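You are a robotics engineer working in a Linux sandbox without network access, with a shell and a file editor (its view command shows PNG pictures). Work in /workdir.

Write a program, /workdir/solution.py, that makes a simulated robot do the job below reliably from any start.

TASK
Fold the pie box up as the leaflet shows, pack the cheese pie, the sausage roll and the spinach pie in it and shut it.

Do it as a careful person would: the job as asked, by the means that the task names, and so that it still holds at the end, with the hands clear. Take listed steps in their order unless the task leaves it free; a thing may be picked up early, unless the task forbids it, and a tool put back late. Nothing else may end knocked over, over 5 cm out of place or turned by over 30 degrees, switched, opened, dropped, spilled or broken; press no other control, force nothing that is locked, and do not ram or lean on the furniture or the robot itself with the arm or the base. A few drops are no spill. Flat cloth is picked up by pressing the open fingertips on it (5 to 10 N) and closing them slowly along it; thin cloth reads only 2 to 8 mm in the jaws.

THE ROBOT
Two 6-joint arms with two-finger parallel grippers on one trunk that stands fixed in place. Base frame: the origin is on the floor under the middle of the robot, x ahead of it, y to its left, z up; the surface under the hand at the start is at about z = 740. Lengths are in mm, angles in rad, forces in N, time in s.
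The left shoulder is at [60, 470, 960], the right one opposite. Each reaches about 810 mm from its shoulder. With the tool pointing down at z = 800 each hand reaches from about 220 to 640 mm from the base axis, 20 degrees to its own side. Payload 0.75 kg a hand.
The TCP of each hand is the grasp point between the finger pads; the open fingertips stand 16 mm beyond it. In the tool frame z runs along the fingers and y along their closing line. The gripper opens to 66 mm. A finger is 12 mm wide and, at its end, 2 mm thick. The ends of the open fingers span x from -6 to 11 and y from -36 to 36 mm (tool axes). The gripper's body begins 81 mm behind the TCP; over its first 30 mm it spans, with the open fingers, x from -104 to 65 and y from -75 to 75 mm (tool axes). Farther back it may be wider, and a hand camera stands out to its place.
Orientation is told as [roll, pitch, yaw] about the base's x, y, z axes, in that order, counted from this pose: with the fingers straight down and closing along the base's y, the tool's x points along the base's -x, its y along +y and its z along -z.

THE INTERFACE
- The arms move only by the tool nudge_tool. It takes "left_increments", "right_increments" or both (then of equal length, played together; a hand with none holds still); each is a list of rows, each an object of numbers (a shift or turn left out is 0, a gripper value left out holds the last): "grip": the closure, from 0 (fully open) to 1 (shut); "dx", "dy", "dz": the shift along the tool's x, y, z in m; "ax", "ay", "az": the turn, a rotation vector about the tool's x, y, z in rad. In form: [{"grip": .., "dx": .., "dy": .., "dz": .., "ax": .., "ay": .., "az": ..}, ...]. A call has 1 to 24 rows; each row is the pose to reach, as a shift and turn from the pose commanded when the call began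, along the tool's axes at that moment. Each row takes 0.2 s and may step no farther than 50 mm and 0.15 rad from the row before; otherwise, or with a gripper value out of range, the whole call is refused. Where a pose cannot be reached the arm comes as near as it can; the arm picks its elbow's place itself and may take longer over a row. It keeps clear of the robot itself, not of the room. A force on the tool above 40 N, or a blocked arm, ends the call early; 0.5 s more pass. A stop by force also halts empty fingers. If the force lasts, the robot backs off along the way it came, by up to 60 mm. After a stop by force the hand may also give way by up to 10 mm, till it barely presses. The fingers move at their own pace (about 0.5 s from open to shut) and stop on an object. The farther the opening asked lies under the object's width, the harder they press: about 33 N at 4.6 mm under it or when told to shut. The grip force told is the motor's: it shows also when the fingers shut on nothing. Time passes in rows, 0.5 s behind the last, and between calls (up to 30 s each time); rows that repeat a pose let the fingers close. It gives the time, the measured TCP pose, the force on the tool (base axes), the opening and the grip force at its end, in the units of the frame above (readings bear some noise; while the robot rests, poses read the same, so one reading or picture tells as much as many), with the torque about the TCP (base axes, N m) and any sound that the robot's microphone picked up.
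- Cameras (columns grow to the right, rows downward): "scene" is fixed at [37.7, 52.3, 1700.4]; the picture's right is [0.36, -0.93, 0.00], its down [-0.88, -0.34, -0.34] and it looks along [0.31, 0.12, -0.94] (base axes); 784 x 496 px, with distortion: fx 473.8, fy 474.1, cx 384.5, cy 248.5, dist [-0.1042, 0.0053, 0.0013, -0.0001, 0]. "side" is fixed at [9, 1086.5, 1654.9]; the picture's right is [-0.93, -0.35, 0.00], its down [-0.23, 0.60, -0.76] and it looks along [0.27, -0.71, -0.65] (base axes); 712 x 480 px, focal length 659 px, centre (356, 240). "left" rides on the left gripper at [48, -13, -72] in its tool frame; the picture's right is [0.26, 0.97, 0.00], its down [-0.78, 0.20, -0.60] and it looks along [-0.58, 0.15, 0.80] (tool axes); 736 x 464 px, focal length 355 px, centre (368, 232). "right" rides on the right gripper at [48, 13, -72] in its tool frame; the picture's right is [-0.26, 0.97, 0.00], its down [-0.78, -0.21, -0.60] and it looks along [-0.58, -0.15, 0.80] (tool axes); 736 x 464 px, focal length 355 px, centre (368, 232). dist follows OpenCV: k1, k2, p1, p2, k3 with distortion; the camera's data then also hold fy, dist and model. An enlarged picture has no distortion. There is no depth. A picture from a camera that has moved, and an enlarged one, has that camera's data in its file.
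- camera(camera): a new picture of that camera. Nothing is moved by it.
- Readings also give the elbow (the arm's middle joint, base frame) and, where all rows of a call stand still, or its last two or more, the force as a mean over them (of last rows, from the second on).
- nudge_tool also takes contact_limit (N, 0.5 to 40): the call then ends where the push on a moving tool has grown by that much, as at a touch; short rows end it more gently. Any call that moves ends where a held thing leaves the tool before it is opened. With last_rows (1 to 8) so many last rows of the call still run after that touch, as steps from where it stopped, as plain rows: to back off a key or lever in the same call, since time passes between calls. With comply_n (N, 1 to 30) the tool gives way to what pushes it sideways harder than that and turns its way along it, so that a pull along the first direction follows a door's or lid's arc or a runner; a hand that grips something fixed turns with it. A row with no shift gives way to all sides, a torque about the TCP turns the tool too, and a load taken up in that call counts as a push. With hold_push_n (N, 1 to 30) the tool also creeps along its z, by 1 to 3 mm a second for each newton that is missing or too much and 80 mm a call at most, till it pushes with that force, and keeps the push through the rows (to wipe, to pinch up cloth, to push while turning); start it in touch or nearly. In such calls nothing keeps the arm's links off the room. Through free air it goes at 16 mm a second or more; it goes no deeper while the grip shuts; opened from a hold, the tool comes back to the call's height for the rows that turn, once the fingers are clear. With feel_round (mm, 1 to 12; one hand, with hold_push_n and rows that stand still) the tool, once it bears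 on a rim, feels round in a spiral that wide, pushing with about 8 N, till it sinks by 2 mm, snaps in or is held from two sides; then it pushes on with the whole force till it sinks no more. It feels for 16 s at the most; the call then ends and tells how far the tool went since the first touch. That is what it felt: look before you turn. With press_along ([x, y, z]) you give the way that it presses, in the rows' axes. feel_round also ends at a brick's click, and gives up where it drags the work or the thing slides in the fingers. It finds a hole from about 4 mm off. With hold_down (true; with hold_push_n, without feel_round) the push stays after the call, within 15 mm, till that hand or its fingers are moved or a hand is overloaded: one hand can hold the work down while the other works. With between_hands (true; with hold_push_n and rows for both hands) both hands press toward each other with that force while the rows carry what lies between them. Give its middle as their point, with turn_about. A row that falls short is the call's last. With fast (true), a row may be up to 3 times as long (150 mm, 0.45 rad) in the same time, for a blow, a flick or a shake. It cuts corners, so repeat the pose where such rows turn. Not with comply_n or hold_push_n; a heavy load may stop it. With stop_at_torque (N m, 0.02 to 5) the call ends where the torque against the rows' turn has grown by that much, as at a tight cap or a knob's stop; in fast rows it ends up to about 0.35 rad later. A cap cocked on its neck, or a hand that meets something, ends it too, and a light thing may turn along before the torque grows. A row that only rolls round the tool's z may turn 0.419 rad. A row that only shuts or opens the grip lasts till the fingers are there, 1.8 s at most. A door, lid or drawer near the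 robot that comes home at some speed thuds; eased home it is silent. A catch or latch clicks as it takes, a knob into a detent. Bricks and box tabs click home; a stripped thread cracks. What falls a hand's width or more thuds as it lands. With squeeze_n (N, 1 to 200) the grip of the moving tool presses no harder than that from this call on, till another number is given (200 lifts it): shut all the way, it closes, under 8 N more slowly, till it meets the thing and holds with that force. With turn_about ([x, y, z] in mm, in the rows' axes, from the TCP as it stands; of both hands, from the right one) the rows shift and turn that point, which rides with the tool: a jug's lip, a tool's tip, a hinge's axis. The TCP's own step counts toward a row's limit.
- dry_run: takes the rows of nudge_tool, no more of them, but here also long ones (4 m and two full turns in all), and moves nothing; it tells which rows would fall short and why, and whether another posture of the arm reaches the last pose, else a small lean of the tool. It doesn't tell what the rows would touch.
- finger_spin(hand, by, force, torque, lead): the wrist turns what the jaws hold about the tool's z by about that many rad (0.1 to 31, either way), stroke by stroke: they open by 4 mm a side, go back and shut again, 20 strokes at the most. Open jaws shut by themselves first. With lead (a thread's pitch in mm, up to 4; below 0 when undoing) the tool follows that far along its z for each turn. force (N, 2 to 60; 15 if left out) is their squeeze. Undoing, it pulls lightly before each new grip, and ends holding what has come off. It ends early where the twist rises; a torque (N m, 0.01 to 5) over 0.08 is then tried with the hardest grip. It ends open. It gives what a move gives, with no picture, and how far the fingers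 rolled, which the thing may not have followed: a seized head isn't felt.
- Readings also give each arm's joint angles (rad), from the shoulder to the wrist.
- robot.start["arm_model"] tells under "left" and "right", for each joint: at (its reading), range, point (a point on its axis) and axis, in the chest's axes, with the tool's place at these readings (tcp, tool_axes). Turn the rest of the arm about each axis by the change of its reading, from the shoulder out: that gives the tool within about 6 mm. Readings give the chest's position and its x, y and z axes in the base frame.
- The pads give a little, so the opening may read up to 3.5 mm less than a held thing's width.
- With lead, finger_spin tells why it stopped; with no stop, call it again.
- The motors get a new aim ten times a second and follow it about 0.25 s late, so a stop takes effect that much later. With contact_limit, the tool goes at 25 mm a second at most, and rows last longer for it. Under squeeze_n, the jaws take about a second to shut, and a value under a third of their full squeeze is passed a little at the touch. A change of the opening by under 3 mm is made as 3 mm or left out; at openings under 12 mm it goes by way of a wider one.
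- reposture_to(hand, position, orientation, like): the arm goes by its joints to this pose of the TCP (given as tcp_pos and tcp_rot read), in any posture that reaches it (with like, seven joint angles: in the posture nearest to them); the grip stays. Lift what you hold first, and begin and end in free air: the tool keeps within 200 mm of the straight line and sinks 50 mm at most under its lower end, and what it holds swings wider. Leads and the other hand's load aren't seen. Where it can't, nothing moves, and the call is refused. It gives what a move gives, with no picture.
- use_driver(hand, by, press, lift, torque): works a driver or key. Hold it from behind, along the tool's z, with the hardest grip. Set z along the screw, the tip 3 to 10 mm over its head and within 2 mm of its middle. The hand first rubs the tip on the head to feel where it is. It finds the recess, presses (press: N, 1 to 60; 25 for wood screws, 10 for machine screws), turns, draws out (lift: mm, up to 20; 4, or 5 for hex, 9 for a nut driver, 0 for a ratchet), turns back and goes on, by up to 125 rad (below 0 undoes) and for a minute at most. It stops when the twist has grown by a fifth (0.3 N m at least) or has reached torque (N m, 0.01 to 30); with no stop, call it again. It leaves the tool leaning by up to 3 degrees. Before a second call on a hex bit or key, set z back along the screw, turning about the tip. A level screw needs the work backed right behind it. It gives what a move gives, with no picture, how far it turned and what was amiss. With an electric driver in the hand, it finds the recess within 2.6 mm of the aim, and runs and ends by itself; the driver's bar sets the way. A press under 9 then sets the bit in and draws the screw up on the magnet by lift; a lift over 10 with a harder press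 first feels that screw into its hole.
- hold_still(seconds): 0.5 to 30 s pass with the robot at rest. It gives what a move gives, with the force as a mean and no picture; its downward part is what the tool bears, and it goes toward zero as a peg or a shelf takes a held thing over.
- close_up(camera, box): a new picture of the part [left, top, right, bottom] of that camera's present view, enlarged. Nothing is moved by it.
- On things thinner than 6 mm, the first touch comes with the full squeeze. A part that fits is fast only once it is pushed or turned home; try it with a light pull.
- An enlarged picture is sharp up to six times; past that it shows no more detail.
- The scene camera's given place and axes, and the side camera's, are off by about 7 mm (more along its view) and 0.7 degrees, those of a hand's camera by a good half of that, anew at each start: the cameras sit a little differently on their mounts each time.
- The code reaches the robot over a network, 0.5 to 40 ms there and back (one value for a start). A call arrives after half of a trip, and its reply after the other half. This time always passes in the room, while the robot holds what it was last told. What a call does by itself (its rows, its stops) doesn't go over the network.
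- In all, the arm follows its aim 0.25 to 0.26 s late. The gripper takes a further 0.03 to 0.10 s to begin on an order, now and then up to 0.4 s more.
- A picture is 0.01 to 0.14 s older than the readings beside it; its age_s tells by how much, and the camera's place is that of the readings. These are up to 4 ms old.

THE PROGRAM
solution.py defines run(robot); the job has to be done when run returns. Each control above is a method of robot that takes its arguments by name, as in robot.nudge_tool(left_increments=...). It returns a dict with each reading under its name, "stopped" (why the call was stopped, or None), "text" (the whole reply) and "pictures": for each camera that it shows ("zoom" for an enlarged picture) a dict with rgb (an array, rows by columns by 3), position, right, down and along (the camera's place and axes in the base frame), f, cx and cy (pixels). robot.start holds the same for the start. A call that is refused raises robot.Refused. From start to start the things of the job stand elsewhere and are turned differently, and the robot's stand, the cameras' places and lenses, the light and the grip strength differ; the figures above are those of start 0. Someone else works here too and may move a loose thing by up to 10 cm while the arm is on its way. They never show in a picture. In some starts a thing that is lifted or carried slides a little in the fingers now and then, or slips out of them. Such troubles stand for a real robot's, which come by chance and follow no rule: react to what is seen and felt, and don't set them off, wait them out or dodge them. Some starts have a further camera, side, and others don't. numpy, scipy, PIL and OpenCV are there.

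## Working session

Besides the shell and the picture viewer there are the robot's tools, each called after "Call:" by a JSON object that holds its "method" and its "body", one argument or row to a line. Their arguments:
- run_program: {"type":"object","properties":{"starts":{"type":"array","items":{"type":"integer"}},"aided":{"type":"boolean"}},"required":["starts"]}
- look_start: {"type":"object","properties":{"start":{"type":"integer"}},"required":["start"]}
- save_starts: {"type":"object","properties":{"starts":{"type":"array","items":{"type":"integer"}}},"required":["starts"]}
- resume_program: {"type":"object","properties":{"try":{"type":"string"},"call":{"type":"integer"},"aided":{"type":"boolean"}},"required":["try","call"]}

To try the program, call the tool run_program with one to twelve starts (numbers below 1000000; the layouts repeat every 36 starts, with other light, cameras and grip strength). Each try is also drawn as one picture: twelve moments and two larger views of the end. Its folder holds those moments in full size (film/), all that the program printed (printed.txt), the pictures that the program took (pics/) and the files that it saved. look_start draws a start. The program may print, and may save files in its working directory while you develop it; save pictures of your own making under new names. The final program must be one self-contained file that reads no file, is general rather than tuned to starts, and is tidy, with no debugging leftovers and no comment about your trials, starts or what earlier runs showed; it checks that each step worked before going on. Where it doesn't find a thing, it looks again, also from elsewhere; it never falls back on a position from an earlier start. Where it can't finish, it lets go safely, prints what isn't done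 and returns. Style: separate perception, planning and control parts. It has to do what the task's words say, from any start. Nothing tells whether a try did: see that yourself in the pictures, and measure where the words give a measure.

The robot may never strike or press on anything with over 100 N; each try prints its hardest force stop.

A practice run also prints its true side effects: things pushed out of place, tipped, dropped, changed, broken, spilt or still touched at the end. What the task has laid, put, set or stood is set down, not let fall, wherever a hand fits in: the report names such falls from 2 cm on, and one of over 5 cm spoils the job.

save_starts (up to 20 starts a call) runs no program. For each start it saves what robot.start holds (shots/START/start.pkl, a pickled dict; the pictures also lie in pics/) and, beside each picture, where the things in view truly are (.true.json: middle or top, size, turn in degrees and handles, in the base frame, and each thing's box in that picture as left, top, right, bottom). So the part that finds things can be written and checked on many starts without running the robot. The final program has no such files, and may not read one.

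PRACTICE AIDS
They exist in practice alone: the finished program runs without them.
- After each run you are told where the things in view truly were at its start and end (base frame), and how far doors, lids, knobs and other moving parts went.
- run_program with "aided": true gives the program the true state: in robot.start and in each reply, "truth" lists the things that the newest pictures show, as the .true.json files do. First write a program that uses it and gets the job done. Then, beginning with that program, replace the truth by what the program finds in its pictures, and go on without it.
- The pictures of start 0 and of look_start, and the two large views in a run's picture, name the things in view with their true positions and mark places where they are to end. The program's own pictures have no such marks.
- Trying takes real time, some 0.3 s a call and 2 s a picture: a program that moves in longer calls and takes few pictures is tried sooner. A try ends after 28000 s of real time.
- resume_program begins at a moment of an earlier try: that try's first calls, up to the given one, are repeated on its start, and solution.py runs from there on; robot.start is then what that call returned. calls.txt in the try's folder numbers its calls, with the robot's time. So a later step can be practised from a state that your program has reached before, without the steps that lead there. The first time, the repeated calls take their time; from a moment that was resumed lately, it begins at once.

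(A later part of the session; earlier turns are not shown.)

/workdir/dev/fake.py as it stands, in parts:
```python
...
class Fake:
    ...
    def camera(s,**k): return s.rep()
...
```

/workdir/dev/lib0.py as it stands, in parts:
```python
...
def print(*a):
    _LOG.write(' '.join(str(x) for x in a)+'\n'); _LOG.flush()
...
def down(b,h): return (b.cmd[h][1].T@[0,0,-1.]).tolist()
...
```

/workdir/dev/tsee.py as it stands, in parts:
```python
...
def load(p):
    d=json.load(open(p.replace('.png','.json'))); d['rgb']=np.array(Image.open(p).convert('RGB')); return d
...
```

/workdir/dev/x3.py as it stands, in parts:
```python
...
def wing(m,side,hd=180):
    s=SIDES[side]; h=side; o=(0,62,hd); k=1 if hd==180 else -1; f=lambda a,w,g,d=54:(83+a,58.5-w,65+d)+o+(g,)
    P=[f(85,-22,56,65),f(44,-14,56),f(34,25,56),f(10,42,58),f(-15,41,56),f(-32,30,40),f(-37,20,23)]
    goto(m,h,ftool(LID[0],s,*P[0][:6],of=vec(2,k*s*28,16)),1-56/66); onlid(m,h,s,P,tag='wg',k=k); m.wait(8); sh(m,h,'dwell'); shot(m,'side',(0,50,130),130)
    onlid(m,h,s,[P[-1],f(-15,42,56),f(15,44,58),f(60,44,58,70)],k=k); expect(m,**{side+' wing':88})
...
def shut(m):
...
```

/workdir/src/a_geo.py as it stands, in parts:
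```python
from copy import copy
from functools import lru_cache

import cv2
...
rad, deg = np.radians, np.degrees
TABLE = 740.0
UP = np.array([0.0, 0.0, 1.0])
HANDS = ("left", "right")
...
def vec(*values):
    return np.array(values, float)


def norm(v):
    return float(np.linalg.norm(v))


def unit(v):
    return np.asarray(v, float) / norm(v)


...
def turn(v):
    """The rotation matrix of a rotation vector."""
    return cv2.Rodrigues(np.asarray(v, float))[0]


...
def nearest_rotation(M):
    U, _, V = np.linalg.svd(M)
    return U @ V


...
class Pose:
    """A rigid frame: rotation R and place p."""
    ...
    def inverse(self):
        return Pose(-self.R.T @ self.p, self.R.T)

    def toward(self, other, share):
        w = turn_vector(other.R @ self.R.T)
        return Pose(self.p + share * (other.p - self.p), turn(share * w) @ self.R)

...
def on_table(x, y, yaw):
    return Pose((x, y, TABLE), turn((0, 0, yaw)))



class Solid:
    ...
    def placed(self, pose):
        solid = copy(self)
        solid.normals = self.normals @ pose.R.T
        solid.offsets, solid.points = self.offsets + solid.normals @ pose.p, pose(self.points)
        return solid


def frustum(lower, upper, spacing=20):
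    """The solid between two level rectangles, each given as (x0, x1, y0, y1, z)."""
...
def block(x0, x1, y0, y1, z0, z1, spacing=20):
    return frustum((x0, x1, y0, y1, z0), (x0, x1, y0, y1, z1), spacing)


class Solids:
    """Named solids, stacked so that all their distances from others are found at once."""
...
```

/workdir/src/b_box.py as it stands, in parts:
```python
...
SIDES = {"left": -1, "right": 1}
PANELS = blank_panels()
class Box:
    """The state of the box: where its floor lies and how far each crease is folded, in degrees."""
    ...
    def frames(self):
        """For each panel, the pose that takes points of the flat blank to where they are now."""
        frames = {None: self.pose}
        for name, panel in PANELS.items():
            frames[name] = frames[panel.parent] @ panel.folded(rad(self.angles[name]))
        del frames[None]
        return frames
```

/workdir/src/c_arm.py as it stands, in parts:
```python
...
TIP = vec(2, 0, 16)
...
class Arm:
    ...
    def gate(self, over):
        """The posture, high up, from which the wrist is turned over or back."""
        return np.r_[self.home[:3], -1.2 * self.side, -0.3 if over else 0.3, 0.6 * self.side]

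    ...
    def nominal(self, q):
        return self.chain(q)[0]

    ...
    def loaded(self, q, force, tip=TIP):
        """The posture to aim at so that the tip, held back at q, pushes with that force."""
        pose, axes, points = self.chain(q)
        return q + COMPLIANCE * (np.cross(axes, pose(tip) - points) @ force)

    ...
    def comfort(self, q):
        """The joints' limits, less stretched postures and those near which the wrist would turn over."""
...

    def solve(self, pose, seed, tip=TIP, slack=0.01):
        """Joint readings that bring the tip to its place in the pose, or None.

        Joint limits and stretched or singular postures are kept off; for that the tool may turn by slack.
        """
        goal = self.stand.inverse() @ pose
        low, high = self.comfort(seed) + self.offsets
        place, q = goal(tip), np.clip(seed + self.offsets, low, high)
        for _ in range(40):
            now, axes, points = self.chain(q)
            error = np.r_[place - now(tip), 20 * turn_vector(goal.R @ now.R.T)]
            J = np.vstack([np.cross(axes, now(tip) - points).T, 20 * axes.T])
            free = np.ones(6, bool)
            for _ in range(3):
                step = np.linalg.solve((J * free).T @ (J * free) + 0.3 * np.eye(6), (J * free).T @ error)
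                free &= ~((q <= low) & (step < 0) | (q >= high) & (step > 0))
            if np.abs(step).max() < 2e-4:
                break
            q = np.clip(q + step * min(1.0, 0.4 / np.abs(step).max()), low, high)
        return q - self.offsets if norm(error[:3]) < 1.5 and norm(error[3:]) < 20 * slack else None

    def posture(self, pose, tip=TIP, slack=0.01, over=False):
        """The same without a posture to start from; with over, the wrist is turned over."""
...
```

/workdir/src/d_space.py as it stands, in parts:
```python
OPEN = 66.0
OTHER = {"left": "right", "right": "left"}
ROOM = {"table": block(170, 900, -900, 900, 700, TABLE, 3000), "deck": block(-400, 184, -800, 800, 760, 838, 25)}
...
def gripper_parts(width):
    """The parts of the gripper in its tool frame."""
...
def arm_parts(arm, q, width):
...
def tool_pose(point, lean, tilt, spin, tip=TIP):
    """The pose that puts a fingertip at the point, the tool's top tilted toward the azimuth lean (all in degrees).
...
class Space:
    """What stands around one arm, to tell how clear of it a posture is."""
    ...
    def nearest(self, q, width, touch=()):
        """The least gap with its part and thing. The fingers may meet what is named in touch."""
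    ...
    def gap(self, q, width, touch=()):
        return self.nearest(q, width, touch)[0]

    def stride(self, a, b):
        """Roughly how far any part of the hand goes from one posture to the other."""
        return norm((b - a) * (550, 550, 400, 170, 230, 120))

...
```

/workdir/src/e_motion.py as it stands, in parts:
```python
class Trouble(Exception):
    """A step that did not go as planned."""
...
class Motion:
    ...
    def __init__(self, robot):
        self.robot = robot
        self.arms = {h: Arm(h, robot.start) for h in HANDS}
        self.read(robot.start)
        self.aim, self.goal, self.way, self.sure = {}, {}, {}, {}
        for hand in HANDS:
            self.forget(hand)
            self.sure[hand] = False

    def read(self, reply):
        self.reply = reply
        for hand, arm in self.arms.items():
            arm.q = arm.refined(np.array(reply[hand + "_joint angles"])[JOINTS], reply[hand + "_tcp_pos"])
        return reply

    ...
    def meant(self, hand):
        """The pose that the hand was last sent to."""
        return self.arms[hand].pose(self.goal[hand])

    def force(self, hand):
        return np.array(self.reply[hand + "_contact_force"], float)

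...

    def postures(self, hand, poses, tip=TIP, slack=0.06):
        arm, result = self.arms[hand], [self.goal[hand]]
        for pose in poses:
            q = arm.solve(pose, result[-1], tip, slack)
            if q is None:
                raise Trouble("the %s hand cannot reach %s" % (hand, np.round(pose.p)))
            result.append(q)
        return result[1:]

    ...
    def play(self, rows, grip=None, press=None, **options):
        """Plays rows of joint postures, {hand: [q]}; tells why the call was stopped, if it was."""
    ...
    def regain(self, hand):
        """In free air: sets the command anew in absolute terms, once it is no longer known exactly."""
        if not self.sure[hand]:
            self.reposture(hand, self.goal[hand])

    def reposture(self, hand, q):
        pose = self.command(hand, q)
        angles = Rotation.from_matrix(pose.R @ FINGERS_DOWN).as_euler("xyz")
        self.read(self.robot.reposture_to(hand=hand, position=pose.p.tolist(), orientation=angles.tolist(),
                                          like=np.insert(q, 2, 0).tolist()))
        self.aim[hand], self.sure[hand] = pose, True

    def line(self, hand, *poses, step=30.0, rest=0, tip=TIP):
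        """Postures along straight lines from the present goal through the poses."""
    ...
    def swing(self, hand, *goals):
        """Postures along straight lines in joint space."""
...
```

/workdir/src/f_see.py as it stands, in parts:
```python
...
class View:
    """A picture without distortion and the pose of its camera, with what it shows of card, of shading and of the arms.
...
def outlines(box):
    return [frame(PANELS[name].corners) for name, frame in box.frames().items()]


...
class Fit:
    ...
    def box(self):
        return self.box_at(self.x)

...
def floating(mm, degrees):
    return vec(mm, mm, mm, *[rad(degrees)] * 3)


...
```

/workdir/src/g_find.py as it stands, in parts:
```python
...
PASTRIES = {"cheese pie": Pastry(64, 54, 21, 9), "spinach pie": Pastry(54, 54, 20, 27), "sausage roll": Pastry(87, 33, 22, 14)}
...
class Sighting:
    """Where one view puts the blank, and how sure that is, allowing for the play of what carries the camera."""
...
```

View /workdir/runs/058_start1/film.png

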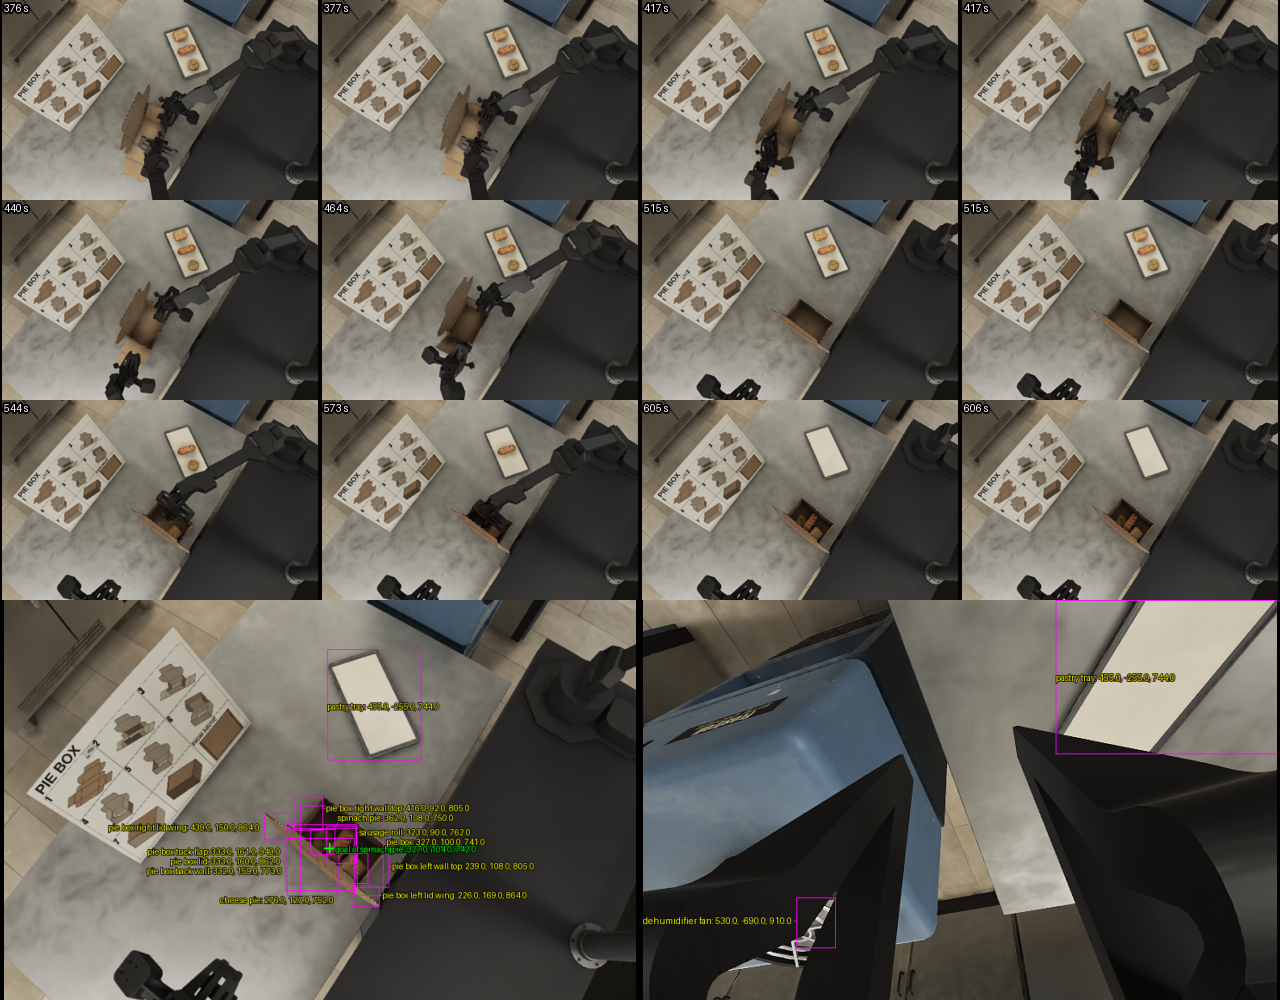

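```bash
cd /workdir; cat > src/h_moves.py <<'E'


class Stroke:
    """A path for one hand in the frame of the box. make turns a key into a tool pose and an opening of the jaws.

    The first leg holds only the start; each further leg leads on to the next key in short steps.
    """

    def __init__(self, hand, make, keys, over=False, stride=10.0):
        self.hand, self.over = hand, over
        keys = np.array(keys, float).reshape(len(keys), -1)
        self.legs = [[make(*keys[0])]]
        for a, b in zip(keys, keys[1:]):
            (start, was), (end, width) = make(*a), make(*b)
            shift, angle = start.gap(end)
            count = 1 + int(max(shift / stride, angle / 0.09, abs(width - was) / 12))
            self.legs.append([make(*(a + (b - a) * (i + 1) / count)) for i in range(count)])
        self.keys = [leg[-1] for leg in self.legs]
        self.start, self.end = self.keys[0][0], self.keys[-1][0]


def fingertip(y):
    return TIP + vec(0, y, 0)


def own_frames(angles):
    return Box(Pose(), angles).frames()


def beside(side, finger=-1, frame=Pose()):
    """Makes poses from keys (u, v, z, lean, tilt, heading, opening) told for the right side; mirrored for the left.

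    The point is that of one fingertip, or with finger 0 the middle between them.
    """
    s = SIDES[side]

    def make(u, v, z, lean, tilt, heading, width):
        if s < 0:
            lean, heading = 180 - lean, 180 - heading
        tip = fingertip(finger * s * width / 2)
        return frame @ tool_pose(vec(s * u, v, z), lean, tilt, lean - 90 - heading, tip), width

    return make


def pinching(hand, grasp, back, width):
    """Brings the open jaws along their own line to a grasp."""
    return Stroke(hand, lambda distance: (grasp @ Pose((0, 0, -distance)), width), [back, 0], stride=15)


def across_card(u, v, pointing, up):
    """A grasp of the flat blank by its faces, the fingers pointing to that azimuth and the tool's y up or down."""
    z, y = vec(np.cos(rad(pointing)), np.sin(rad(pointing)), 0), up * UP
    R = np.stack([np.cross(y, z), y, z], 1)
    return Pose(vec(u, v, 1) - R @ TIP, R)


WALLS = {"back": 1, "front": -1}
EAR_LENGTH = 54.5


def pinning(wall):
    """Sets the right hand's shut fingers on a wall's right ear."""
    def make(z):
        return tool_pose(vec(122, WALLS[wall] * 88, z), 0, 32, 0 if wall == "back" else 180), 0

    return Stroke("right", make, [30, 3], stride=14)


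def prying(wall):
    """Sets a fingertip of the left hand on the table just off the end of a wall's left ear."""
    def make(z):
        return tool_pose(vec(-153, WALLS[wall] * 85, z), 180, 7, 0, fingertip(OPEN / 2)), OPEN

    return Stroke("left", make, [25, 1], stride=12)


def wall_rolling(wall):
    """Takes a wall by its raised left ear and rolls it well past upright and back. The jaws shut at the fourth key."""
    s, ear = WALLS[wall], "left %s ear" % wall
    grasp = across_card(-119, s * 87, -s * 27, -s) if wall == "back" else across_card(-118, s * 94, -s * 23, -s)
    lower_finger = fingertip(s * 22)

    def held(angle, ear_angle):
        return own_frames({wall: angle, ear: ear_angle})[ear] @ grasp + 2 * UP

    def make(share, u, z, angle, ear_angle, width):
        R = held(0, 45).R
        under = Pose(vec(u, s * (87 - 0.4 * (u + 119)), z) - R @ lower_finger, R)
        return under.toward(held(angle, ear_angle), share), width

    top = 155 if wall == "back" else 146
    roll = [(2, 42), (45, 25), (90, 0), (135, -22), (top, -22 - (top - 135) / 2), (106, -6)]
    keys = [(0, -165, 30, 2, 42, 44), (0, -160, 7, 2, 42, 44), (0, -122, 7, 2, 42, 44)]
    return Stroke("left", make, keys + [(1, -122, 7, *angles, 0) for angles in roll], over=True)


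def front_grip(angle=90, lean=23):
    return pinching("left", own_frames({"front": angle})["front"] @ across_card(-35, -100.5, 90 - lean, -1), 45, 40)


def side_grip(side, lean=24, height=32):
    return pinching(side, beside(side)(88.3, 4, height, -90, lean, -90, 0)[0], 75, 26)


def tipped(side, angle):
    """The box with that side lifted by the angle; a side wall that still lies flat stays on the table."""
    s = SIDES[side]
    pivot, R = vec(-140 if side == "right" else 91, 0, 0), turn((0, -s * rad(angle), 0))
    return Pose(pivot - R @ pivot, R)


def back_ear_folding(side, angles):
    """One finger sweeps the back ear in, below the lid's wing. It dwells at the last key but one."""
    s, ear = SIDES[side], side + " back ear"
    first, last = ((-22, 52, -100, 30), (-28, 50, -100, 30)) if s > 0 else ((-10, 50, -90, 30), (-10, 55, -110, 30))

    def behind(angle, out, up, gap):
        return tuple(own_frames({**angles, ear: angle})[ear]((s * (88.5 + out), 58.5 + up, 1 - gap)) * (s, 1, 1))

    keys = [behind(0, 85, 60, 26) + first, behind(0, 42, 35, 24) + first, behind(0, 42, 34, 3) + first,
            behind(35, 42, 33, 3) + first, behind(70, 42, 32, 3) + first, behind(110, 42, 32, 3) + last,
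            behind(148, 42, 32, 3) + last, (80, 8, 62) + last, (125, -15, 85, -15 if s > 0 else 0, 46, -95, 0)]
    return Stroke(side, beside(side), keys)


def front_ear_folding(side):
    keys = [(140, -82, 85, 0, 42), (130, -80, 28, 0, 42), (126, -38, 28, 0, 42), (103, -19, 28, 0, 44),
            (75, -18, 28, 5, 46), (55, -32, 30, 15, 48), (78, -18, 50, 5, 42), (130, -25, 80, 0, 42)]
    return Stroke(side, beside(side), [key + (-95, 0) if side == "right" else key[:3] + (12, 38, -90, 0) for key in keys])


def side_raising(side):
    """The open jaws go round the side wall's end like a fork, and the lower finger lifts it upright."""
    leans = (10, 8, 0, -12, -22) if side == "right" else (0, 0, -5, -10, -15)

    def under(radius, angle):
        c, s = np.cos(rad(angle)), np.sin(rad(angle))
        return 90.7 + radius * c + 2 * s, -25 if side == "right" else -25 - angle / 6, radius * s - 1

    keys = [(250, -25, -18, leans[0], 62), (185, -25, -24, leans[0], 62), under(85, 5) + (leans[1], 60),
            under(66, 30) + (leans[2], 54), under(56, 60) + (leans[3], 46), under(54, 89) + (leans[4], 40)]
    keys += [under(*polar) + (leans[3], 46) for polar in ((56, 60), (80, 40), (150, 38), (170, 45))]
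    return Stroke(side, beside(side), [key + (90, OPEN) for key in keys])


def back_squaring(angles):
    """Takes the folded right back ear from above and draws the back wall upright by it."""
    ear = "right back ear"
    grasp = own_frames({"back": 90, ear: 90})[ear].inverse() @ beside("right")(88.5, 20, 32, -90, 31, -90, 0)[0]

    def make(back, angle, ear_angle, width):
        return own_frames({"back": angle, ear: ear_angle})[ear] @ grasp @ Pose((0, 0, -back)), width

    now = angles["back"], angles[ear]
    return Stroke("left", make, [(50, *now, 30), (0, *now, 30), (0, *now, 0), (0, 93, 89, 0)], stride=6)


def side_rolling(side):
    """One finger pushes the side wall upright, rolls its inner half over the ears and ends with the jaws round it."""
    if side == "right":
        first, rest = (0, 33, -98), ((-10, 33, -95), (-30, 33, -90), (-50, 30, -90), (-70, 26, -90), (-82, 23, -90))
    else:
        first, rest = (-8, 25, -107), ((-15, 24, -100), (-40, 22, -92), (-60, 22, -90), (-80, 23, -90), (-90, 22, -90))
    points = [(205, -18, 75), (160, -18, 78), (125, -18, 84), (92, -15, 95), (52, -12, 96), (42, -8, 70), (50, -2, 42),
              (70, 2, 25)]
    widths = 50, 50, 50, 55, 56, 56, 45, 23
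    return Stroke(side, beside(side), [(*p, *attitude, w) for p, attitude, w in zip(points, (first,) * 3 + rest, widths)])


def side_locking(side):
    return beside(side)(87, 4, 27, -90, 23, -90, 0)[0]


class Berth:
    """Where a pastry goes in the box, how the tool leans to the front and sideways, and how far off its middle it is held."""

    def __init__(self, u, v, lean, sideways, ahead=0):
        self.u, self.v, self.lean, self.sideways, self.ahead = u, v, lean, sideways, ahead


BERTHS = {"cheese pie": Berth(-50, 22, 22, 18), "spinach pie": Berth(52, 26, 22, -18), "sausage roll": Berth(1, -5, 14, 0, 9)}


def leaning(point, lean, sideways):
    R = turn((0, rad(sideways), 0)) @ tool_pose(vec(0, 0, 0), -90, lean, -90).R
    return Pose(point - R @ TIP, R)


def picking(hand, name, height):
    """Comes down on a pastry, in a frame at its middle whose x lies along the closing line."""
    berth = BERTHS[name]

    def make(z):
        return leaning(vec(0, -berth.ahead, height + z), berth.lean - 3, 0.3 * berth.sideways), OPEN

    return Stroke(hand, make, [70, 20, 0], stride=12)


def placing(hand, name):
    berth, width = BERTHS[name], PASTRIES[name].width
    short = min(0, 8 - berth.v)

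    def make(out, back, z, sideways):
        return leaning(vec(berth.u * out, berth.v + short * back, z), berth.lean, berth.sideways * sideways), width

    return Stroke(hand, make, [(0.5, 1, 100, 0.5), (0.6, 1, 60, 0.8), (0.85, 0.5, 29, 1), (1, 0, 19, 1)], stride=12)


def upright_lid(angles):
    """The frame in which the lid stands as it would on an upright back wall."""
    return own_frames(angles)["lid"] @ own_frames({"back": 90})["lid"].inverse()


def lid_grip(angles):
    return pinching("right", beside("right", frame=upright_lid(angles))(66, 58.5, 103, 0, 66, 180, 0)[0], 85, 40)


def wing_folding(side, angles):
    """One finger sweeps the wing round to the front while the other stays behind the lid."""
    path = [(85, -22, 65, 56), (44, -14, 54, 56), (34, 25, 54, 56), (10, 42, 54, 58), (-15, 41, 54, 56),
            (-32, 30, 54, 40), (-37, 20, 54, 23), (-15, 42, 54, 56), (15, 44, 54, 58), (60, 44, 70, 58)]
    keys = [(83 + out, 58.5 - ahead, 65 + up, 0, 62, 180, width) for out, ahead, up, width in path]
    return Stroke(side, beside(side, 1, upright_lid(angles)), keys)


def tuck_folding(angles):
    """Folds the tuck flap only so far that it stays springy enough to hold the lid shut."""
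    path = [(-22, 75, 56), (-14, 38, 56), (20, 40, 56), (42, 18, 58), (45, -5, 58), (40, -22, 52), (45, -5, 58),
            (48, 20, 60), (45, 65, 60)]
    keys = [(30, 58.5 - ahead, 179 + up, 0, 15, 0, width) for ahead, up, width in path]
    return Stroke("left", beside("left", -1, upright_lid(angles)), keys)


def tuck_grip(angles):
    return pinching("left", own_frames(angles)["tuck"] @ across_card(-25, 272.5, -90, -1), 60, 40)


def shutting(angles):
    """The jaws straddle the lid's edge, one finger on the lid and one on the tuck flap, and steer the flap inside."""
    hinge, upright = own_frames(angles)["lid"]((-10, 122.7, 1)), beside("left")(0, 0, 0, 0, 0, 180, 0)[0].R

    def along(angle):
        return vec(0, -np.sin(rad(angle)), np.cos(rad(angle)))

    def on_lid(lid):
        return hinge + 78.8 * along(lid) + along(lid - 90)

    def on_tuck(lid, tuck):
        return hinge + 113.8 * along(lid) + 29 * along(lid + tuck) + along(lid + tuck - 90)

    def make(u, v, z, pitch, width):
        R = turn((rad(pitch), 0, 0)) @ upright
        return Pose(vec(u, v, z) - R @ TIP, R), width

    def key(point, pitch, width, finger):
        return (*make(*point, pitch, width)[0](fingertip(finger * width / 2)), pitch, width)

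    def on_both(lid, tuck):
        span = on_lid(lid) - on_tuck(lid, tuck)
        return key(on_lid(lid), deg(np.arctan2(span[2], span[1])), norm(span), -1)

    first = on_tuck(angles["lid"], angles["tuck"])
    keys = [key(point, -5, 60, 1) for point in (first + 30 * UP, first, on_tuck(10, 78), on_tuck(25, 85))]
    keys += [key(on_tuck(42, 92), -5, 56, 1)]
    keys += [on_both(*pair) for pair in ((42, 92), (48, 105), (55, 113), (62, 113), (70, 111))]
    keys += [key(on_lid(lid), pitch, width, -1) for lid, pitch, width in ((71, 14, 52), (76, 5, 62), (84, -4, 62), (93, -8, 62))]
    return Stroke("left", make, keys, stride=6)
E
cat > /tmp/t.py <<'E'
import pickle,time
exec(''.join(open('/workdir/src/'+f).read() for f in('a_geo.py','b_box.py','c_arm.py','d_space.py','f_see.py','g_find.py','h_moves.py')))
np.set_printoptions(precision=1,suppress=True,linewidth=200)
def gaps(pose,w,box,skip):
    parts=Solids({n:p.placed(pose) for n,p in gripper_parts(round(w)).items()})
    S=Solids({n:PANELS[n].solid.placed(f) for n,f in box.frames().items() if n not in skip}); g=parts.gaps(S)
    return ['%s/%s:%d'%(n,parts.names[g[:,j].argmin()],g[:,j].min()) for j,n in enumerate(S.names) if g[:,j].min()<14]
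for u,v,b in((-119,87,27),(-118,94,23),(-118,97,20),(-122,94,22)):
  print(u,v,b)
  g=across_card(u,-v,b,1)
  for w,e in((2,42),(45,25),(70,12),(90,0),(106,-6),(135,-22),(146,-27.5)):
    B=Box(Pose(),{'front':w,'left front ear':e,'back':82}); print('  ',w,gaps(B.frames()['left front ear']@g+2*UP,0,B,['left front ear']))
s=shutting({**Box(Pose()).angles,'back':90,'tuck':62})
for p,w in s.keys: print(p(fingertip(-w/2)),p(fingertip(w/2)),round(w))
E
python3 /tmp/t.py; python3 - <<'E'
import pickle
for s in range(20):
    d=pickle.load(open('/workdir/shots/%d/start.pkl'%s,'rb'))['pictures']; print(s,{k:(v['rgb'].shape[:2],round(v['f']),'dist' in v) for k,v in d.items() if k!='side'},end=';\n' if s%5==0 else '\r')
E
```

```text
-119 87 27
   2 []
   45 []
   70 ['left inner/camera:13']
   90 ['left inner/camera:13']
   106 ['left inner/camera:9']
   135 []
   146 ['left wing/housing:10']
-118 94 23
   2 []
   45 []
   70 []
   90 ['left inner/camera:11']
   106 ['left inner/camera:10']
   135 []
   146 []
-118 97 20
   2 []
   45 []
   70 ['left inner/camera:11']
   90 ['left inner/camera:10']
   106 ['left inner/camera:8']
   135 []
   146 []
-122 94 22
   2 []
   45 []
   70 ['left inner/camera:12']
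   90 ['left inner/camera:11']
   106 ['left inner/camera:7']
   135 []
   146 []
[-10.   33.4 223.5] [-10.   93.1 218.3] 60
[-10.   33.4 193.5] [-10.   93.1 188.3] 60
[-10.    9.8 179.3] [-10.   69.6 174.1] 60
[-10.  -17.2 159.4] [-10.   42.6 154.1] 60
[-10.  -39.2 130.3] [-10.   16.6 125.5] 56
[-10.  -39.2 130.3] [-10.    6.5 124.4] 46
[-10.  -40.1 116. ] [-10.    0.6 118.7] 41
[-10.  -41.7 102.3] [-10.   -5.5 111.2] 37
[-10.  -45.5  89.8] [-10.  -10.6 103.1] 37
[-10.  -48.9  75.1] [-10.  -15.2  93.1] 38
[-10.  -66.1  79.2] [-10.  -15.7  91.8] 52
[-10.  -79.5  79.8] [-10.  -17.7  85.2] 62
[-10.  -81.6  78.8] [-10.  -19.8  74.4] 62
[-10.  -81.6  70.7] [-10.  -20.2  62.1] 62
0 {'scene': ((496, 784), 474, True), 'right': ((464, 736), 355, False), 'left': ((464, 736), 355, False)};
1 {'scene': ((496, 784), 561, True), 'right': ((464, 736), 355, False), 'left': ((464, 736), 355, False)}2 {'scene': ((496, 784), 623, True), 'right': ((464, 736), 355, False), 'left': ((464, 736), 355, False)}3 {'scene': ((496, 784), 623, True), 'right': ((464, 736), 355, False), 'left': ((464, 736), 355, False)}4 {'scene': ((496, 784), 507, True), 'right': ((464, 736), 355, False), 'left': ((464, 736), 355, False)}5 {'scene': ((496, 784), 584, True), 'right': ((464, 736), 355, False), 'left': ((464, 736), 355, False)};
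6 {'scene': ((496, 784), 623, True), 'right': ((464, 736), 355, False), 'left': ((464, 736), 355, False)}7 {'scene': ((496, 784), 506, True), 'right': ((464, 736), 355, False), 'left': ((464, 736), 355, False)}8 {'scene': ((496, 784), 623, True), 'right': ((464, 736), 355, False), 'left': ((464, 736), 355, False)}9 {'scene': ((496, 784), 451, True), 'right': ((464, 736), 355, False), 'left': ((464, 736), 355, False)}10 {'scene': ((496, 784), 494, True), 'right': ((464, 736), 355, False), 'left': ((464, 736), 355, False)};
11 {'scene': ((496, 784), 515, True), 'right': ((464, 736), 355, False), 'left': ((464, 736), 355, False)}12 {'scene': ((496, 784), 623, True), 'right': ((464, 736), 355, False), 'left': ((464, 736), 355, False)}13 {'scene': ((496, 784), 422, True), 'right': ((464, 736), 355, False), 'left': ((464, 736), 355, False)}14 {'scene': ((496, 784), 623, True), 'right': ((464, 736), 355, False), 'left': ((464, 736), 355, False)}15 {'scene': ((496, 784), 474, True), 'right': ((464, 736), 355, False), 'left': ((464, 736), 355, False)};
16 {'scene': ((496, 784), 548, True), 'right': ((464, 736), 355, False), 'left': ((464, 736), 355, False)}17 {'scene': ((496, 784), 541, True), 'right': ((464, 736), 355, False), 'left': ((464, 736), 355, False)}18 {'scene': ((496, 784), 574, True), 'right': ((464, 736), 355, False), 'left': ((464, 736), 355, False)}19 {'scene': ((496, 784), 623, True), 'right': ((464, 736), 355, False), 'left': ((464, 736), 355, False)}
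```

```bash
cd /workdir; git init -q 2>/dev/null; printf 'runs\nshots\nstart0\npics\n__pycache__\n*.pkl\n' > .gitignore; cat > src/i_plan.py <<'E'


TRAY = block(*(TRAY_SIZE[0] / 2 * vec(-1, 1)), *(TRAY_SIZE[1] / 2 * vec(-1, 1)), 0, 9)
LEAFLET = frustum((0, 200, -600, 600, 0), (300 * np.tan(LEAFLET_LEAN), 200, -600, 600, 300), 40)


class World:
    """What is known of the things on the table. Packed pastries have their poses in the frame of the box."""

    def __init__(self):
        self.box = self.leaflet = self.tray = self.near_edge = None
        self.pastries, self.packed = {}, {}

    def things(self, without=None):
        poses = {"leaflet": self.leaflet, "tray": self.tray, **self.pastries}
        solids = {"leaflet": LEAFLET, "tray": TRAY, **{name: kind.solid for name, kind in PASTRIES.items()}}
        return {name: solids[name].placed(pose) for name, pose in poses.items() if pose is not None and name != without}


class Station:
    """What a step asks of the box's place: the strokes to be made there, the shapes that the box takes on the way,
    how it is lifted, and the place (x, y, yaw in degrees) at which the arms are most at ease."""

    def __init__(self, preferred, strokes, shapes, lift=Pose()):
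        self.preferred, self.strokes, self.lift = vec(*preferred), list(strokes), lift
        self.shapes = [bulk(angles) for angles in shapes]


def bulk(angles):
    return {name: PANELS[name].solid.placed(frame) for name, frame in own_frames(angles).items()}


def between(start, goal, stride):
    """Poses of the box from start to goal, no point of it moving much farther than the stride."""
    shift, angle = start.gap(goal)
    count = 1 + int(max(shift, 250 * angle) / stride)
    return [start.toward(goal, (i + 1) / count) for i in range(count)]


def along_way(poses, stride):
    return [pose for a, b in zip(poses, poses[1:]) for pose in between(a, b, stride)]


class Planner:
    """Chooses where the box is worked on, how it gets there, and how pastries are taken."""

    OFFSETS = sorted(product(range(-72, 97, 12), range(-96, 157, 12), range(-24, 25, 4)),
                     key=lambda o: o[0] ** 2 + 0.5 * o[1] ** 2 + 12 * o[2] ** 2)

    def __init__(self, arms, world):
        self.arms, self.world = arms, world

    def spaces(self, margin, box=None, without=None):
        """The room around each arm. The table is let down by the margin, since strokes end close to it."""
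        things = {**self.world.things(without), "table": ROOM["table"].placed(Pose(-margin * UP))}
        return {hand: Space(arm, things, box) for hand, arm in self.arms.items()}

    def postures(self, stroke, frame, space, margin, touch=("table",)):
        """The postures for a stroke's keys, or None. With a margin they are also well within the joints' range."""
        arm, result = space.arm, []
        slack = 0.02 if margin > 5 else 0.06
        for tool, _ in stroke.keys:
            pose = frame @ tool
            q = arm.solve(pose, result[-1], slack=slack) if result else arm.posture(pose, slack=slack, over=stroke.over)
            if q is None or arm.ease(q) < 0.008 * (margin - 4):
                return None
            result.append(q)
        clear = all(space.gap(q, width, touch) >= margin for q, (_, width) in zip(result, stroke.keys))
        return result if clear else None

    def obstacles(self):
        return Solids({"deck": ROOM["deck"], **self.world.things()})

    def leeway(self, shape, pose, obstacles):
        """How far a box of that shape stays from the things around it and from slipping over the table's edge."""
        gaps = Solids({name: solid.placed(pose) for name, solid in shape.items()}).gaps(obstacles).min(0)
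        gaps[obstacles.names.index("leaflet")] += 4
        return min(gaps.min(), pose(PANELS["floor"].corners)[:, 0].min() - self.world.near_edge + 35)

    def suits(self, station, flat, margin, spaces=None, obstacles=None):
        pose, spaces, obstacles = flat @ station.lift, spaces or self.spaces(margin), obstacles or self.obstacles()
        if any(self.leeway(shape, pose, obstacles) < margin for shape in station.shapes):
            return False
        for stroke in station.strokes:
            if self.postures(stroke, pose, spaces[stroke.hand], margin) is None:
                station.strokes.sort(key=lambda other: other is not stroke)
                return False
        return True

    def place(self, station):
        """The place nearest to the preferred one that suits the step."""
        obstacles = self.obstacles()
        for margin in (14, 7):
            spaces = self.spaces(margin)
            for offset in self.OFFSETS:
                x, y, yaw = station.preferred + offset
                if self.suits(station, on_table(x, y, rad(yaw)), margin, spaces, obstacles):
                    return on_table(x, y, rad(yaw))
        raise Trouble("there is no room for the box")

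    def way(self, start, goal, lift=Pose()):
        """Poses by which the box can slide from start to goal without meeting anything."""
        shape, obstacles = bulk(self.world.box.angles), self.obstacles()
        needed = min([8] + [self.leeway(shape, end @ lift, obstacles) - 1.5 for end in (start, goal)])
        middle = start.toward(goal, 0.5)
        shifts = sorted(product(range(-60, 61, 20), range(-40, 121, 20)), key=norm)
        turns = [middle.R, start.R, goal.R]
        for vias in [[]] + [[Pose(middle.p + (*shift, 0), R)] for shift in shifts for R in turns]:
            poses = [start] + vias + [goal]
            if all(self.leeway(shape, pose @ lift, obstacles) >= needed for pose in along_way(poses, 12)):
                return poses
        raise Trouble("there is no way for the box")

    def pad(self, hand, way):
        """A fingertip's poses in the air and on a flat panel, for sliding the blank along as much of a way as can be."""
        box, s = self.world.box, SIDES[hand]
        space = self.spaces(8, box)[hand]
        spots = [(195, 0, "inner"), (115, -88, "front ear"), (115, 88, "back ear"), (208, 38, "inner"),
                 (208, -38, "inner"), (120, 0, "outer"), (30, 0, None)]
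        attitudes = ((-105, 30), (-105, 38), (-70, 30), (-40, 20)) if s > 0 else ((40, 30), (90, 25), (0, 25), (0, 5))
        frames, best = box.frames(), []
        for (u, v, part), (lean, tilt), spin in product(spots, attitudes, (180, 0)):
            spot = vec(s * u, v, 1)
            if frames[hand + " " + part if part else "floor"](spot)[2] > TABLE + 4:
                continue
            poses = [tool_pose(pose(spot) + 2 * UP, lean, tilt, spin) for pose in way]
            postures = [space.arm.posture(poses[0] + 27 * UP)]
            if postures[0] is None or space.gap(postures[0], 0, ("table",)) < 12:
                continue
            free = self.spaces(8)[hand]
            for pose in poses:
                q = space.arm.solve(pose, postures[-1])
                if q is None or space.arm.ease(q) < 0.04 or free.gap(q, 0, ("table",)) < 8:
                    break
                postures.append(q)
            best = max(best, poses[:len(postures) - 1], key=len)
            if len(best) == len(way):
                break
        return best

    def grasp(self, hand, name):
        """The stroke that takes a pastry, and the frame that it is made in."""
        pose, kind = self.world.pastries[name], PASTRIES[name]
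        on_tray = self.world.tray is not None and all(np.abs(self.world.tray.inverse()(pose.p)[:2]) < TRAY_SIZE / 2)
        stroke, options = picking(hand, name, 11 if on_tray else 8), []
        space = self.spaces(10, self.world.box, name)[hand]
        for yaw in rad(range(0, 360, 15) if kind.round else (90, 270)):
            frame = pose @ Pose(R=turn((0, 0, yaw)))
            postures = self.postures(stroke, frame, space, -3, ("table", "tray"))
            if postures:
                q = postures[-1]
                ease, gap = min(space.arm.ease(q), 0.3), min(space.gap(q, OPEN, ("table", "tray")), 12)
                options.append((abs(q[5]) - 6 * ease - 0.3 * gap, frame))
        if not options:
            raise Trouble("the %s is out of reach" % name)
        return stroke, min(options, key=lambda option: option[0])[1]

    def viewpoints(self, hand):
        """Postures from which a hand's camera sees the blank, with the wrist turned in many ways."""
        arm, middle = self.arms[hand], self.world.box.pose((0, 50, 0))
        inward, space = unit((arm.shoulder - middle) * (1, 1, 0)), self.spaces(0)[hand]
        for spin, aside, tilt in ((-190, 35, 25), (-140, -40, 35), (-90, 0, 5), (-60, 45, 35), (0, -30, 20), (50, 10, 35)):
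            R = tool_pose(middle, deg(np.arctan2(inward[1], inward[0])) + aside, tilt, spin).R
            sight = R @ vec(-0.35, 0, 0.93)
            for back in range(0, 320, 20):
                q = arm.posture(Pose(middle + 230 * sight / sight[2] + back * inward - R @ vec(48, 0, -72), R))
                if q is not None and arm.ease(q) > 0.1 and space.gap(q, OPEN) > 45:
                    yield q
                    break


def wall_station(wall, angles):
    preferred = (355, 185, -96) if wall == "back" else (420, 195, -106)
    return Station(preferred, [pinning(wall), prying(wall), wall_rolling(wall)], [angles, {**angles, wall: 150}])


def holding(side):
    """How the box is held while a side is folded."""
    return front_grip() if side == "right" else side_grip("right")


def ear_station(side, angles):
    strokes = [back_ear_folding(side, angles), front_ear_folding(side), holding(side)]
    if side == "right":
        return Station((385, 150, -102), strokes, [angles], tipped(side, 18))
    return Station((395, 150, -83), strokes, [angles])


def raising_station(side, angles):
    preferred, tip = ((370, 140, -92), 15) if side == "right" else ((395, 150, -83), 13)
    return Station(preferred, [side_raising(side), holding(side)], [angles], tipped(side, tip))


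def rolling_station(side, angles):
    strokes = [side_rolling(side), holding(side)]
    if side == "right":
        return Station((368, 160, -80), strokes + [back_squaring(angles), side_grip("right")], [angles])
    return Station((405, 150, -72), strokes, [angles])


def turning_grip():
    """The left hand's hold on its own side wall, high enough to miss what lies in the box."""
    return side_grip("left", 16, 45)


def packing_station(angles):
    return Station((330, 100, -3), [placing("right", name) for name in BERTHS] + [turning_grip()], [angles])


def lid_station(angles):
    folded = {**angles, "lid": 0, "tuck": 62}
    strokes = [wing_folding(side, folded) for side in SIDES] + [lid_grip(folded), tuck_folding(folded), tuck_grip(folded)]
    return Station((385, 150, -86), strokes + [shutting(folded), turning_grip()], [angles])
E
cat > src/j_hands.py <<'E'


class Hands(Motion):
    """Moves that keep clear of what is known to stand around. A move that is cut short raises Trouble."""

    def __init__(self, robot, world):
        super().__init__(robot)
        self.world = world

    def space(self, hand, box=None, without=None):
        other = self.arms[OTHER[hand]]
        parts = {"other " + name: part for name, part in arm_parts(other, other.q, self.width(other.name)).items()}
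        return Space(self.arms[hand], {**self.world.things(without), **parts}, box)

    def send(self, rows, widths=None, **options):
        grips = {hand: 1 - np.clip(np.asarray(width, float) / OPEN, 0, 1) for hand, width in (widths or {}).items()}
        stop = self.play(rows, grips, **options)
        if stop or "out of reach" in self.reply["text"]:
            raise Trouble(stop or "a hand could not reach its place")

    def check(self, hand, postures, widths, without=None):
        space = self.space(hand, without=without)
        for q, width in zip(postures, np.broadcast_to(widths, len(postures))):
            gap, part, thing = space.nearest(q, width, ("table", "tray"))
            if gap < (-12 if thing.startswith("other") else -3 if thing in PASTRIES else 1):
                raise Trouble("the %s hand's %s would meet the %s" % (hand, part, thing))

    def go(self, hand, q, width=None):
        """Goes to a posture round whatever is in the way; the wrist is turned over or back high up."""
        arm = self.arms[hand]
        if q[4] * self.goal[hand][4] < 0:
            self.go(hand, arm.gate(q[4] > 0), width)
            self.reposture(hand, arm.gate(q[4] < 0))
        self.regain(hand)
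        if np.abs(q - self.goal[hand]).max() < 1e-3 and width is None:
            return
        space, widest = self.space(hand, self.world.box), max(self.width(hand), width or 0)
        route = space.route(self.goal[hand], q, widest) or space.route(self.goal[hand], q, widest, 12)
        if route is None:
            raise Trouble("the %s hand finds no way round the %s" % (hand, space.nearest(q, widest)[2]))
        self.send({hand: self.swing(hand, *route)}, {} if width is None else {hand: width})

    def home(self, *hands):
        for hand in hands:
            self.go(hand, self.arms[hand].home)

    def glide(self, hand, *poses, step=30.0, rest=0, width=None, without=None, **options):
        """Goes along straight lines."""
        postures = self.line(hand, *poses, step=step, rest=rest)
        self.check(hand, postures, self.width(hand), without)
        self.send({hand: postures}, {} if width is None else {hand: width}, **options)

    def jaws(self, hand, width, rows=1, **options):
        self.send({hand: [self.goal[hand]] * rows}, {hand: width}, **options)

    def draw_back(self, hand, distance):
        self.glide(hand, self.meant(hand) @ Pose((0, 0, -distance)), step=20)

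    def enter(self, stroke, frame, keep_grip=False):
        """Goes to the start of a stroke."""
        pose, width = stroke.keys[0]
        q = self.arms[stroke.hand].posture(frame @ pose, slack=0.15, over=stroke.over)
        if q is None:
            raise Trouble("the %s hand cannot reach %s" % (stroke.hand, np.round(frame(pose.p))))
        self.go(stroke.hand, q, None if keep_grip else width)

    def perform(self, stroke, frame, legs=slice(1, None), keep_grip=False, without=None):
        """Makes these legs of a stroke, coming to rest after each."""
        hand = stroke.hand
        for leg in stroke.legs[legs]:
            postures, widths = self.postures(hand, [frame @ pose for pose, _ in leg]), [width for _, width in leg]
            self.check(hand, postures, widths, without)
            self.send({hand: postures}, {} if keep_grip else {hand: widths})

    def toward(self, hand, q, rows):
        return [self.goal[hand] + (q - self.goal[hand]) * (i + 1) / rows for i in range(rows)]

    def from_here(self, hand, poses, tip=TIP):
        """Postures for poses that start from where a pushing arm truly is."""
        return self.postures(hand, poses, tip, seed=self.arms[hand].q)

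    def bear(self, hand, force, q=None, tip=TIP, rows=4):
        """Pushes with a force against what holds the tip back."""
        arm = self.arms[hand]
        self.send({hand: self.toward(hand, arm.loaded(arm.q if q is None else q, force, tip), rows)})

    def unload(self, hand, shift):
        """Stops pushing and goes off by the shift."""
        pose, count = self.pose(hand), 1 + int(norm(shift) / 15)
        away = self.from_here(hand, [pose + shift * (i + 1) / count for i in range(count)])
        self.send({hand: self.toward(hand, self.arms[hand].q.copy(), 2) + away})

    def pin(self, hand, force):
        """Presses the shut fingers down, somewhat along their own line so that they don't skid."""
        way = 0.25 * unit(self.pose(hand).R[:, 2] * (1, 1, 0)) - UP
        self.bear(hand, 0.6 * force * way, self.goal[hand])
        gain = 0.8
        for _ in range(3):
            self.bear(hand, gain * force * way, rows=2)
            missing = force - self.force(hand)[2]
            if abs(missing) < 3:
                break
            gain = min(gain + 0.8 * missing / force, 1.3)

    def pry(self, hand, edge, outward, length):
        """From the table beside a flap: slides a fingertip against its edge and, pushing on, lifts it by friction."""
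        arm, tip, down, push = self.arms[hand], fingertip(OPEN / 2), 9, 9
        self.bear(hand, -0.7 * down * UP, self.goal[hand], tip)
        start = self.pose(hand)
        slide = -outward * ((start(tip) - edge) @ outward + 3)
        rows = [arm.loaded(q, -down * (UP + 0.8 * outward), tip)
                for q in self.from_here(hand, [start + slide * share for share in np.linspace(0, 1, 5)], tip)]
        self.send({hand: self.toward(hand, rows[0], 2) + rows[1:]})
        self.bear(hand, -down * UP - (push + 3) * outward, tip=tip)
        start, angles = self.pose(hand), rad(np.arange(0, 61, 5))
        spokes = [outward * np.cos(angle) + UP * np.sin(angle) for angle in angles]
        arc = [Pose(start(tip) + (spoke - outward) * length, turn(0.35 * angle * np.cross(outward, UP)) @ start.R) @ Pose(-tip)
               for spoke, angle in zip(spokes, angles)]
        rows = [arm.loaded(q, -push * spoke, tip) for q, spoke in zip(self.from_here(hand, arc, tip), spokes)]
        self.send({hand: self.toward(hand, rows[0], 2) + rows[1:]})
        self.unload(hand, 25 * spokes[-1])

    def drag(self, paths):
        """Presses shut fingers lightly on the blank and takes it along; paths gives each hand's poses."""
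        pressing = {"hold_push_n": 3, "press": -UP}
        for hand, poses in paths.items():
            self.go(hand, self.arms[hand].posture(poses[0] + 27 * UP, slack=0.1), 0)
            self.glide(hand, poses[0] + 8 * UP)
        self.send({hand: [self.goal[hand]] * 7 for hand in paths}, **pressing)
        rows = {}
        for hand, poses in paths.items():
            rise = (self.meant(hand).p - poses[0].p) * UP
            rows[hand] = self.postures(hand, [pose + rise for pose in poses[1:] + poses[-1:]])
        self.send(rows, **pressing)
        self.send({hand: self.line(hand, self.meant(hand) + 50 * UP) for hand in paths})
E
cat > src/g2_eyes.py <<'E'


def camera_pose(picture):
    return Pose(picture["position"], nearest_rotation(np.array([picture[key] for key in ("right", "down", "along")]).T))


CREEP = {name: 2.0 for name in PANELS if name != "floor"}


class Eyes:
    """Takes the pictures and finds the things in them."""

    def __init__(self, motion):
        self.motion, self.arms = motion, motion.arms
        self.pictures = dict(motion.robot.start["pictures"])
        for name in ("scene",) + HANDS:
            if name not in self.pictures:
                self.pictures[name] = motion.robot.camera(camera=name)["pictures"][name]
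        self.scene = camera_pose(self.pictures["scene"])

    def enlarged(self, camera, box=None):
        height, width = self.pictures[camera]["rgb"].shape[:2]
        reply = self.motion.robot.close_up(camera=camera, box=[int(edge) for edge in box or (0, 0, width, height)])
        return self.motion.read(reply)["pictures"]["zoom"]

    def overhead(self, focus, margin=40):
        """The scene camera's view of some points."""
        picture = self.pictures["scene"]
        local = self.scene.inverse()(focus)
        pixels = local[:, :2] / local[:, 2:] * picture["f"] + (picture["cx"], picture["cy"])
        size = np.array(picture["rgb"].shape[1::-1])
        low, high = pixels.min(0), pixels.max(0)
        half = size / 2 * min(1.0, np.max((high - low + 2 * margin * picture["f"] / local[:, 2].mean()) / size))
        middle = np.clip((low + high) / 2, half, size - half)
        return View(self.enlarged("scene", [*(middle - half), *(middle + half)]), self.scene, focus, 0.7)

    def lens(self, hand, picture):
        """Where a picture says that a hand's camera sits on the tool."""
        return self.arms[hand].nominal(self.arms[hand].q).inverse() @ camera_pose(picture)

    def from_hand(self, hand, focus, slack=1.5):
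        arm, picture = self.arms[hand], self.enlarged(hand)
        view = View(picture, arm.pose() @ self.lens(hand, picture) @ arm.mount, focus, slack)
        view.lens = self.lens(hand, picture)
        return view

    def faces(self, hand, point):
        """Whether a point is near and before a hand's camera."""
        local = self.arms[hand].pose().inverse()(point) - (48, 0, -72)
        return norm(local) < 380 and unit(local) @ vec(-0.58, 0, 0.81) > 0.6

    def table(self):
        corners = [(x, y, TABLE) for x in (200, 720) for y in (-450, 550)]
        return self.overhead(np.array(corners, float))

    def box(self, box, pose_doubt, doubts):
        """A fit of the box, starting from what is believed of it."""
        focus = np.vstack(outlines(box))
        views = [self.overhead(focus, 25 + 1.5 * pose_doubt[0])]
        views += [self.from_hand(hand, focus) for hand in HANDS if self.faces(hand, box.pose((0, 0, 30)))]
        return Fit(views, box, pose_doubt, {**CREEP, **doubts}).solve()

    def sight_blank(self, hand, box):
        """What a hand's camera makes of the flat blank, for calibrating; None if it isn't seen well."""
        view = self.from_hand(hand, np.vstack(outlines(box)), 0)
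        fit = Fit([view], box, floating(25, 5), {}).solve()
        if fit.agreement < 0.75 or fit.matched < 50:
            return None
        return self.arms[hand].q.copy(), view.lens, Sighting(fit, 0.9)
E
python3 - <<'E'
import re
p='/workdir/src/c_arm.py'; s=open(p).read()
s=s.replace('''    def solve(self, pose, seed''','''    def ease(self, q):
        """How far a posture is from the nearest of those limits."""
        low, high = self.comfort(q)
        return float(np.minimum(q - low, high - q).min())

    def solve(self, pose, seed''')
open(p,'w').write(s)
p='/workdir/src/e_motion.py'; s=open(p).read()
s=s.replace('''slack=0.06):
        arm, result = self.arms[hand], [self.goal[hand]]''','''slack=0.06, seed=None):
        arm, result = self.arms[hand], [self.goal[hand] if seed is None else seed]''')
s=s.replace('''        self.read(robot.start)
''','''        self.clicks = 0
        self.read(robot.start)
''').replace('''        self.reply = reply
''','''        self.reply = reply
        self.clicks += reply["text"].count("click")
''')
open(p,'w').write(s)
p='/workdir/src/a_geo.py'; s=open(p).read()
s=s.replace('''from copy import copy
from functools import lru_cache
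''','''from collections import Counter
from copy import copy
from functools import lru_cache, partial
from itertools import product
''')
open(p,'w').write(s)
E
```

```text
(no output)
```

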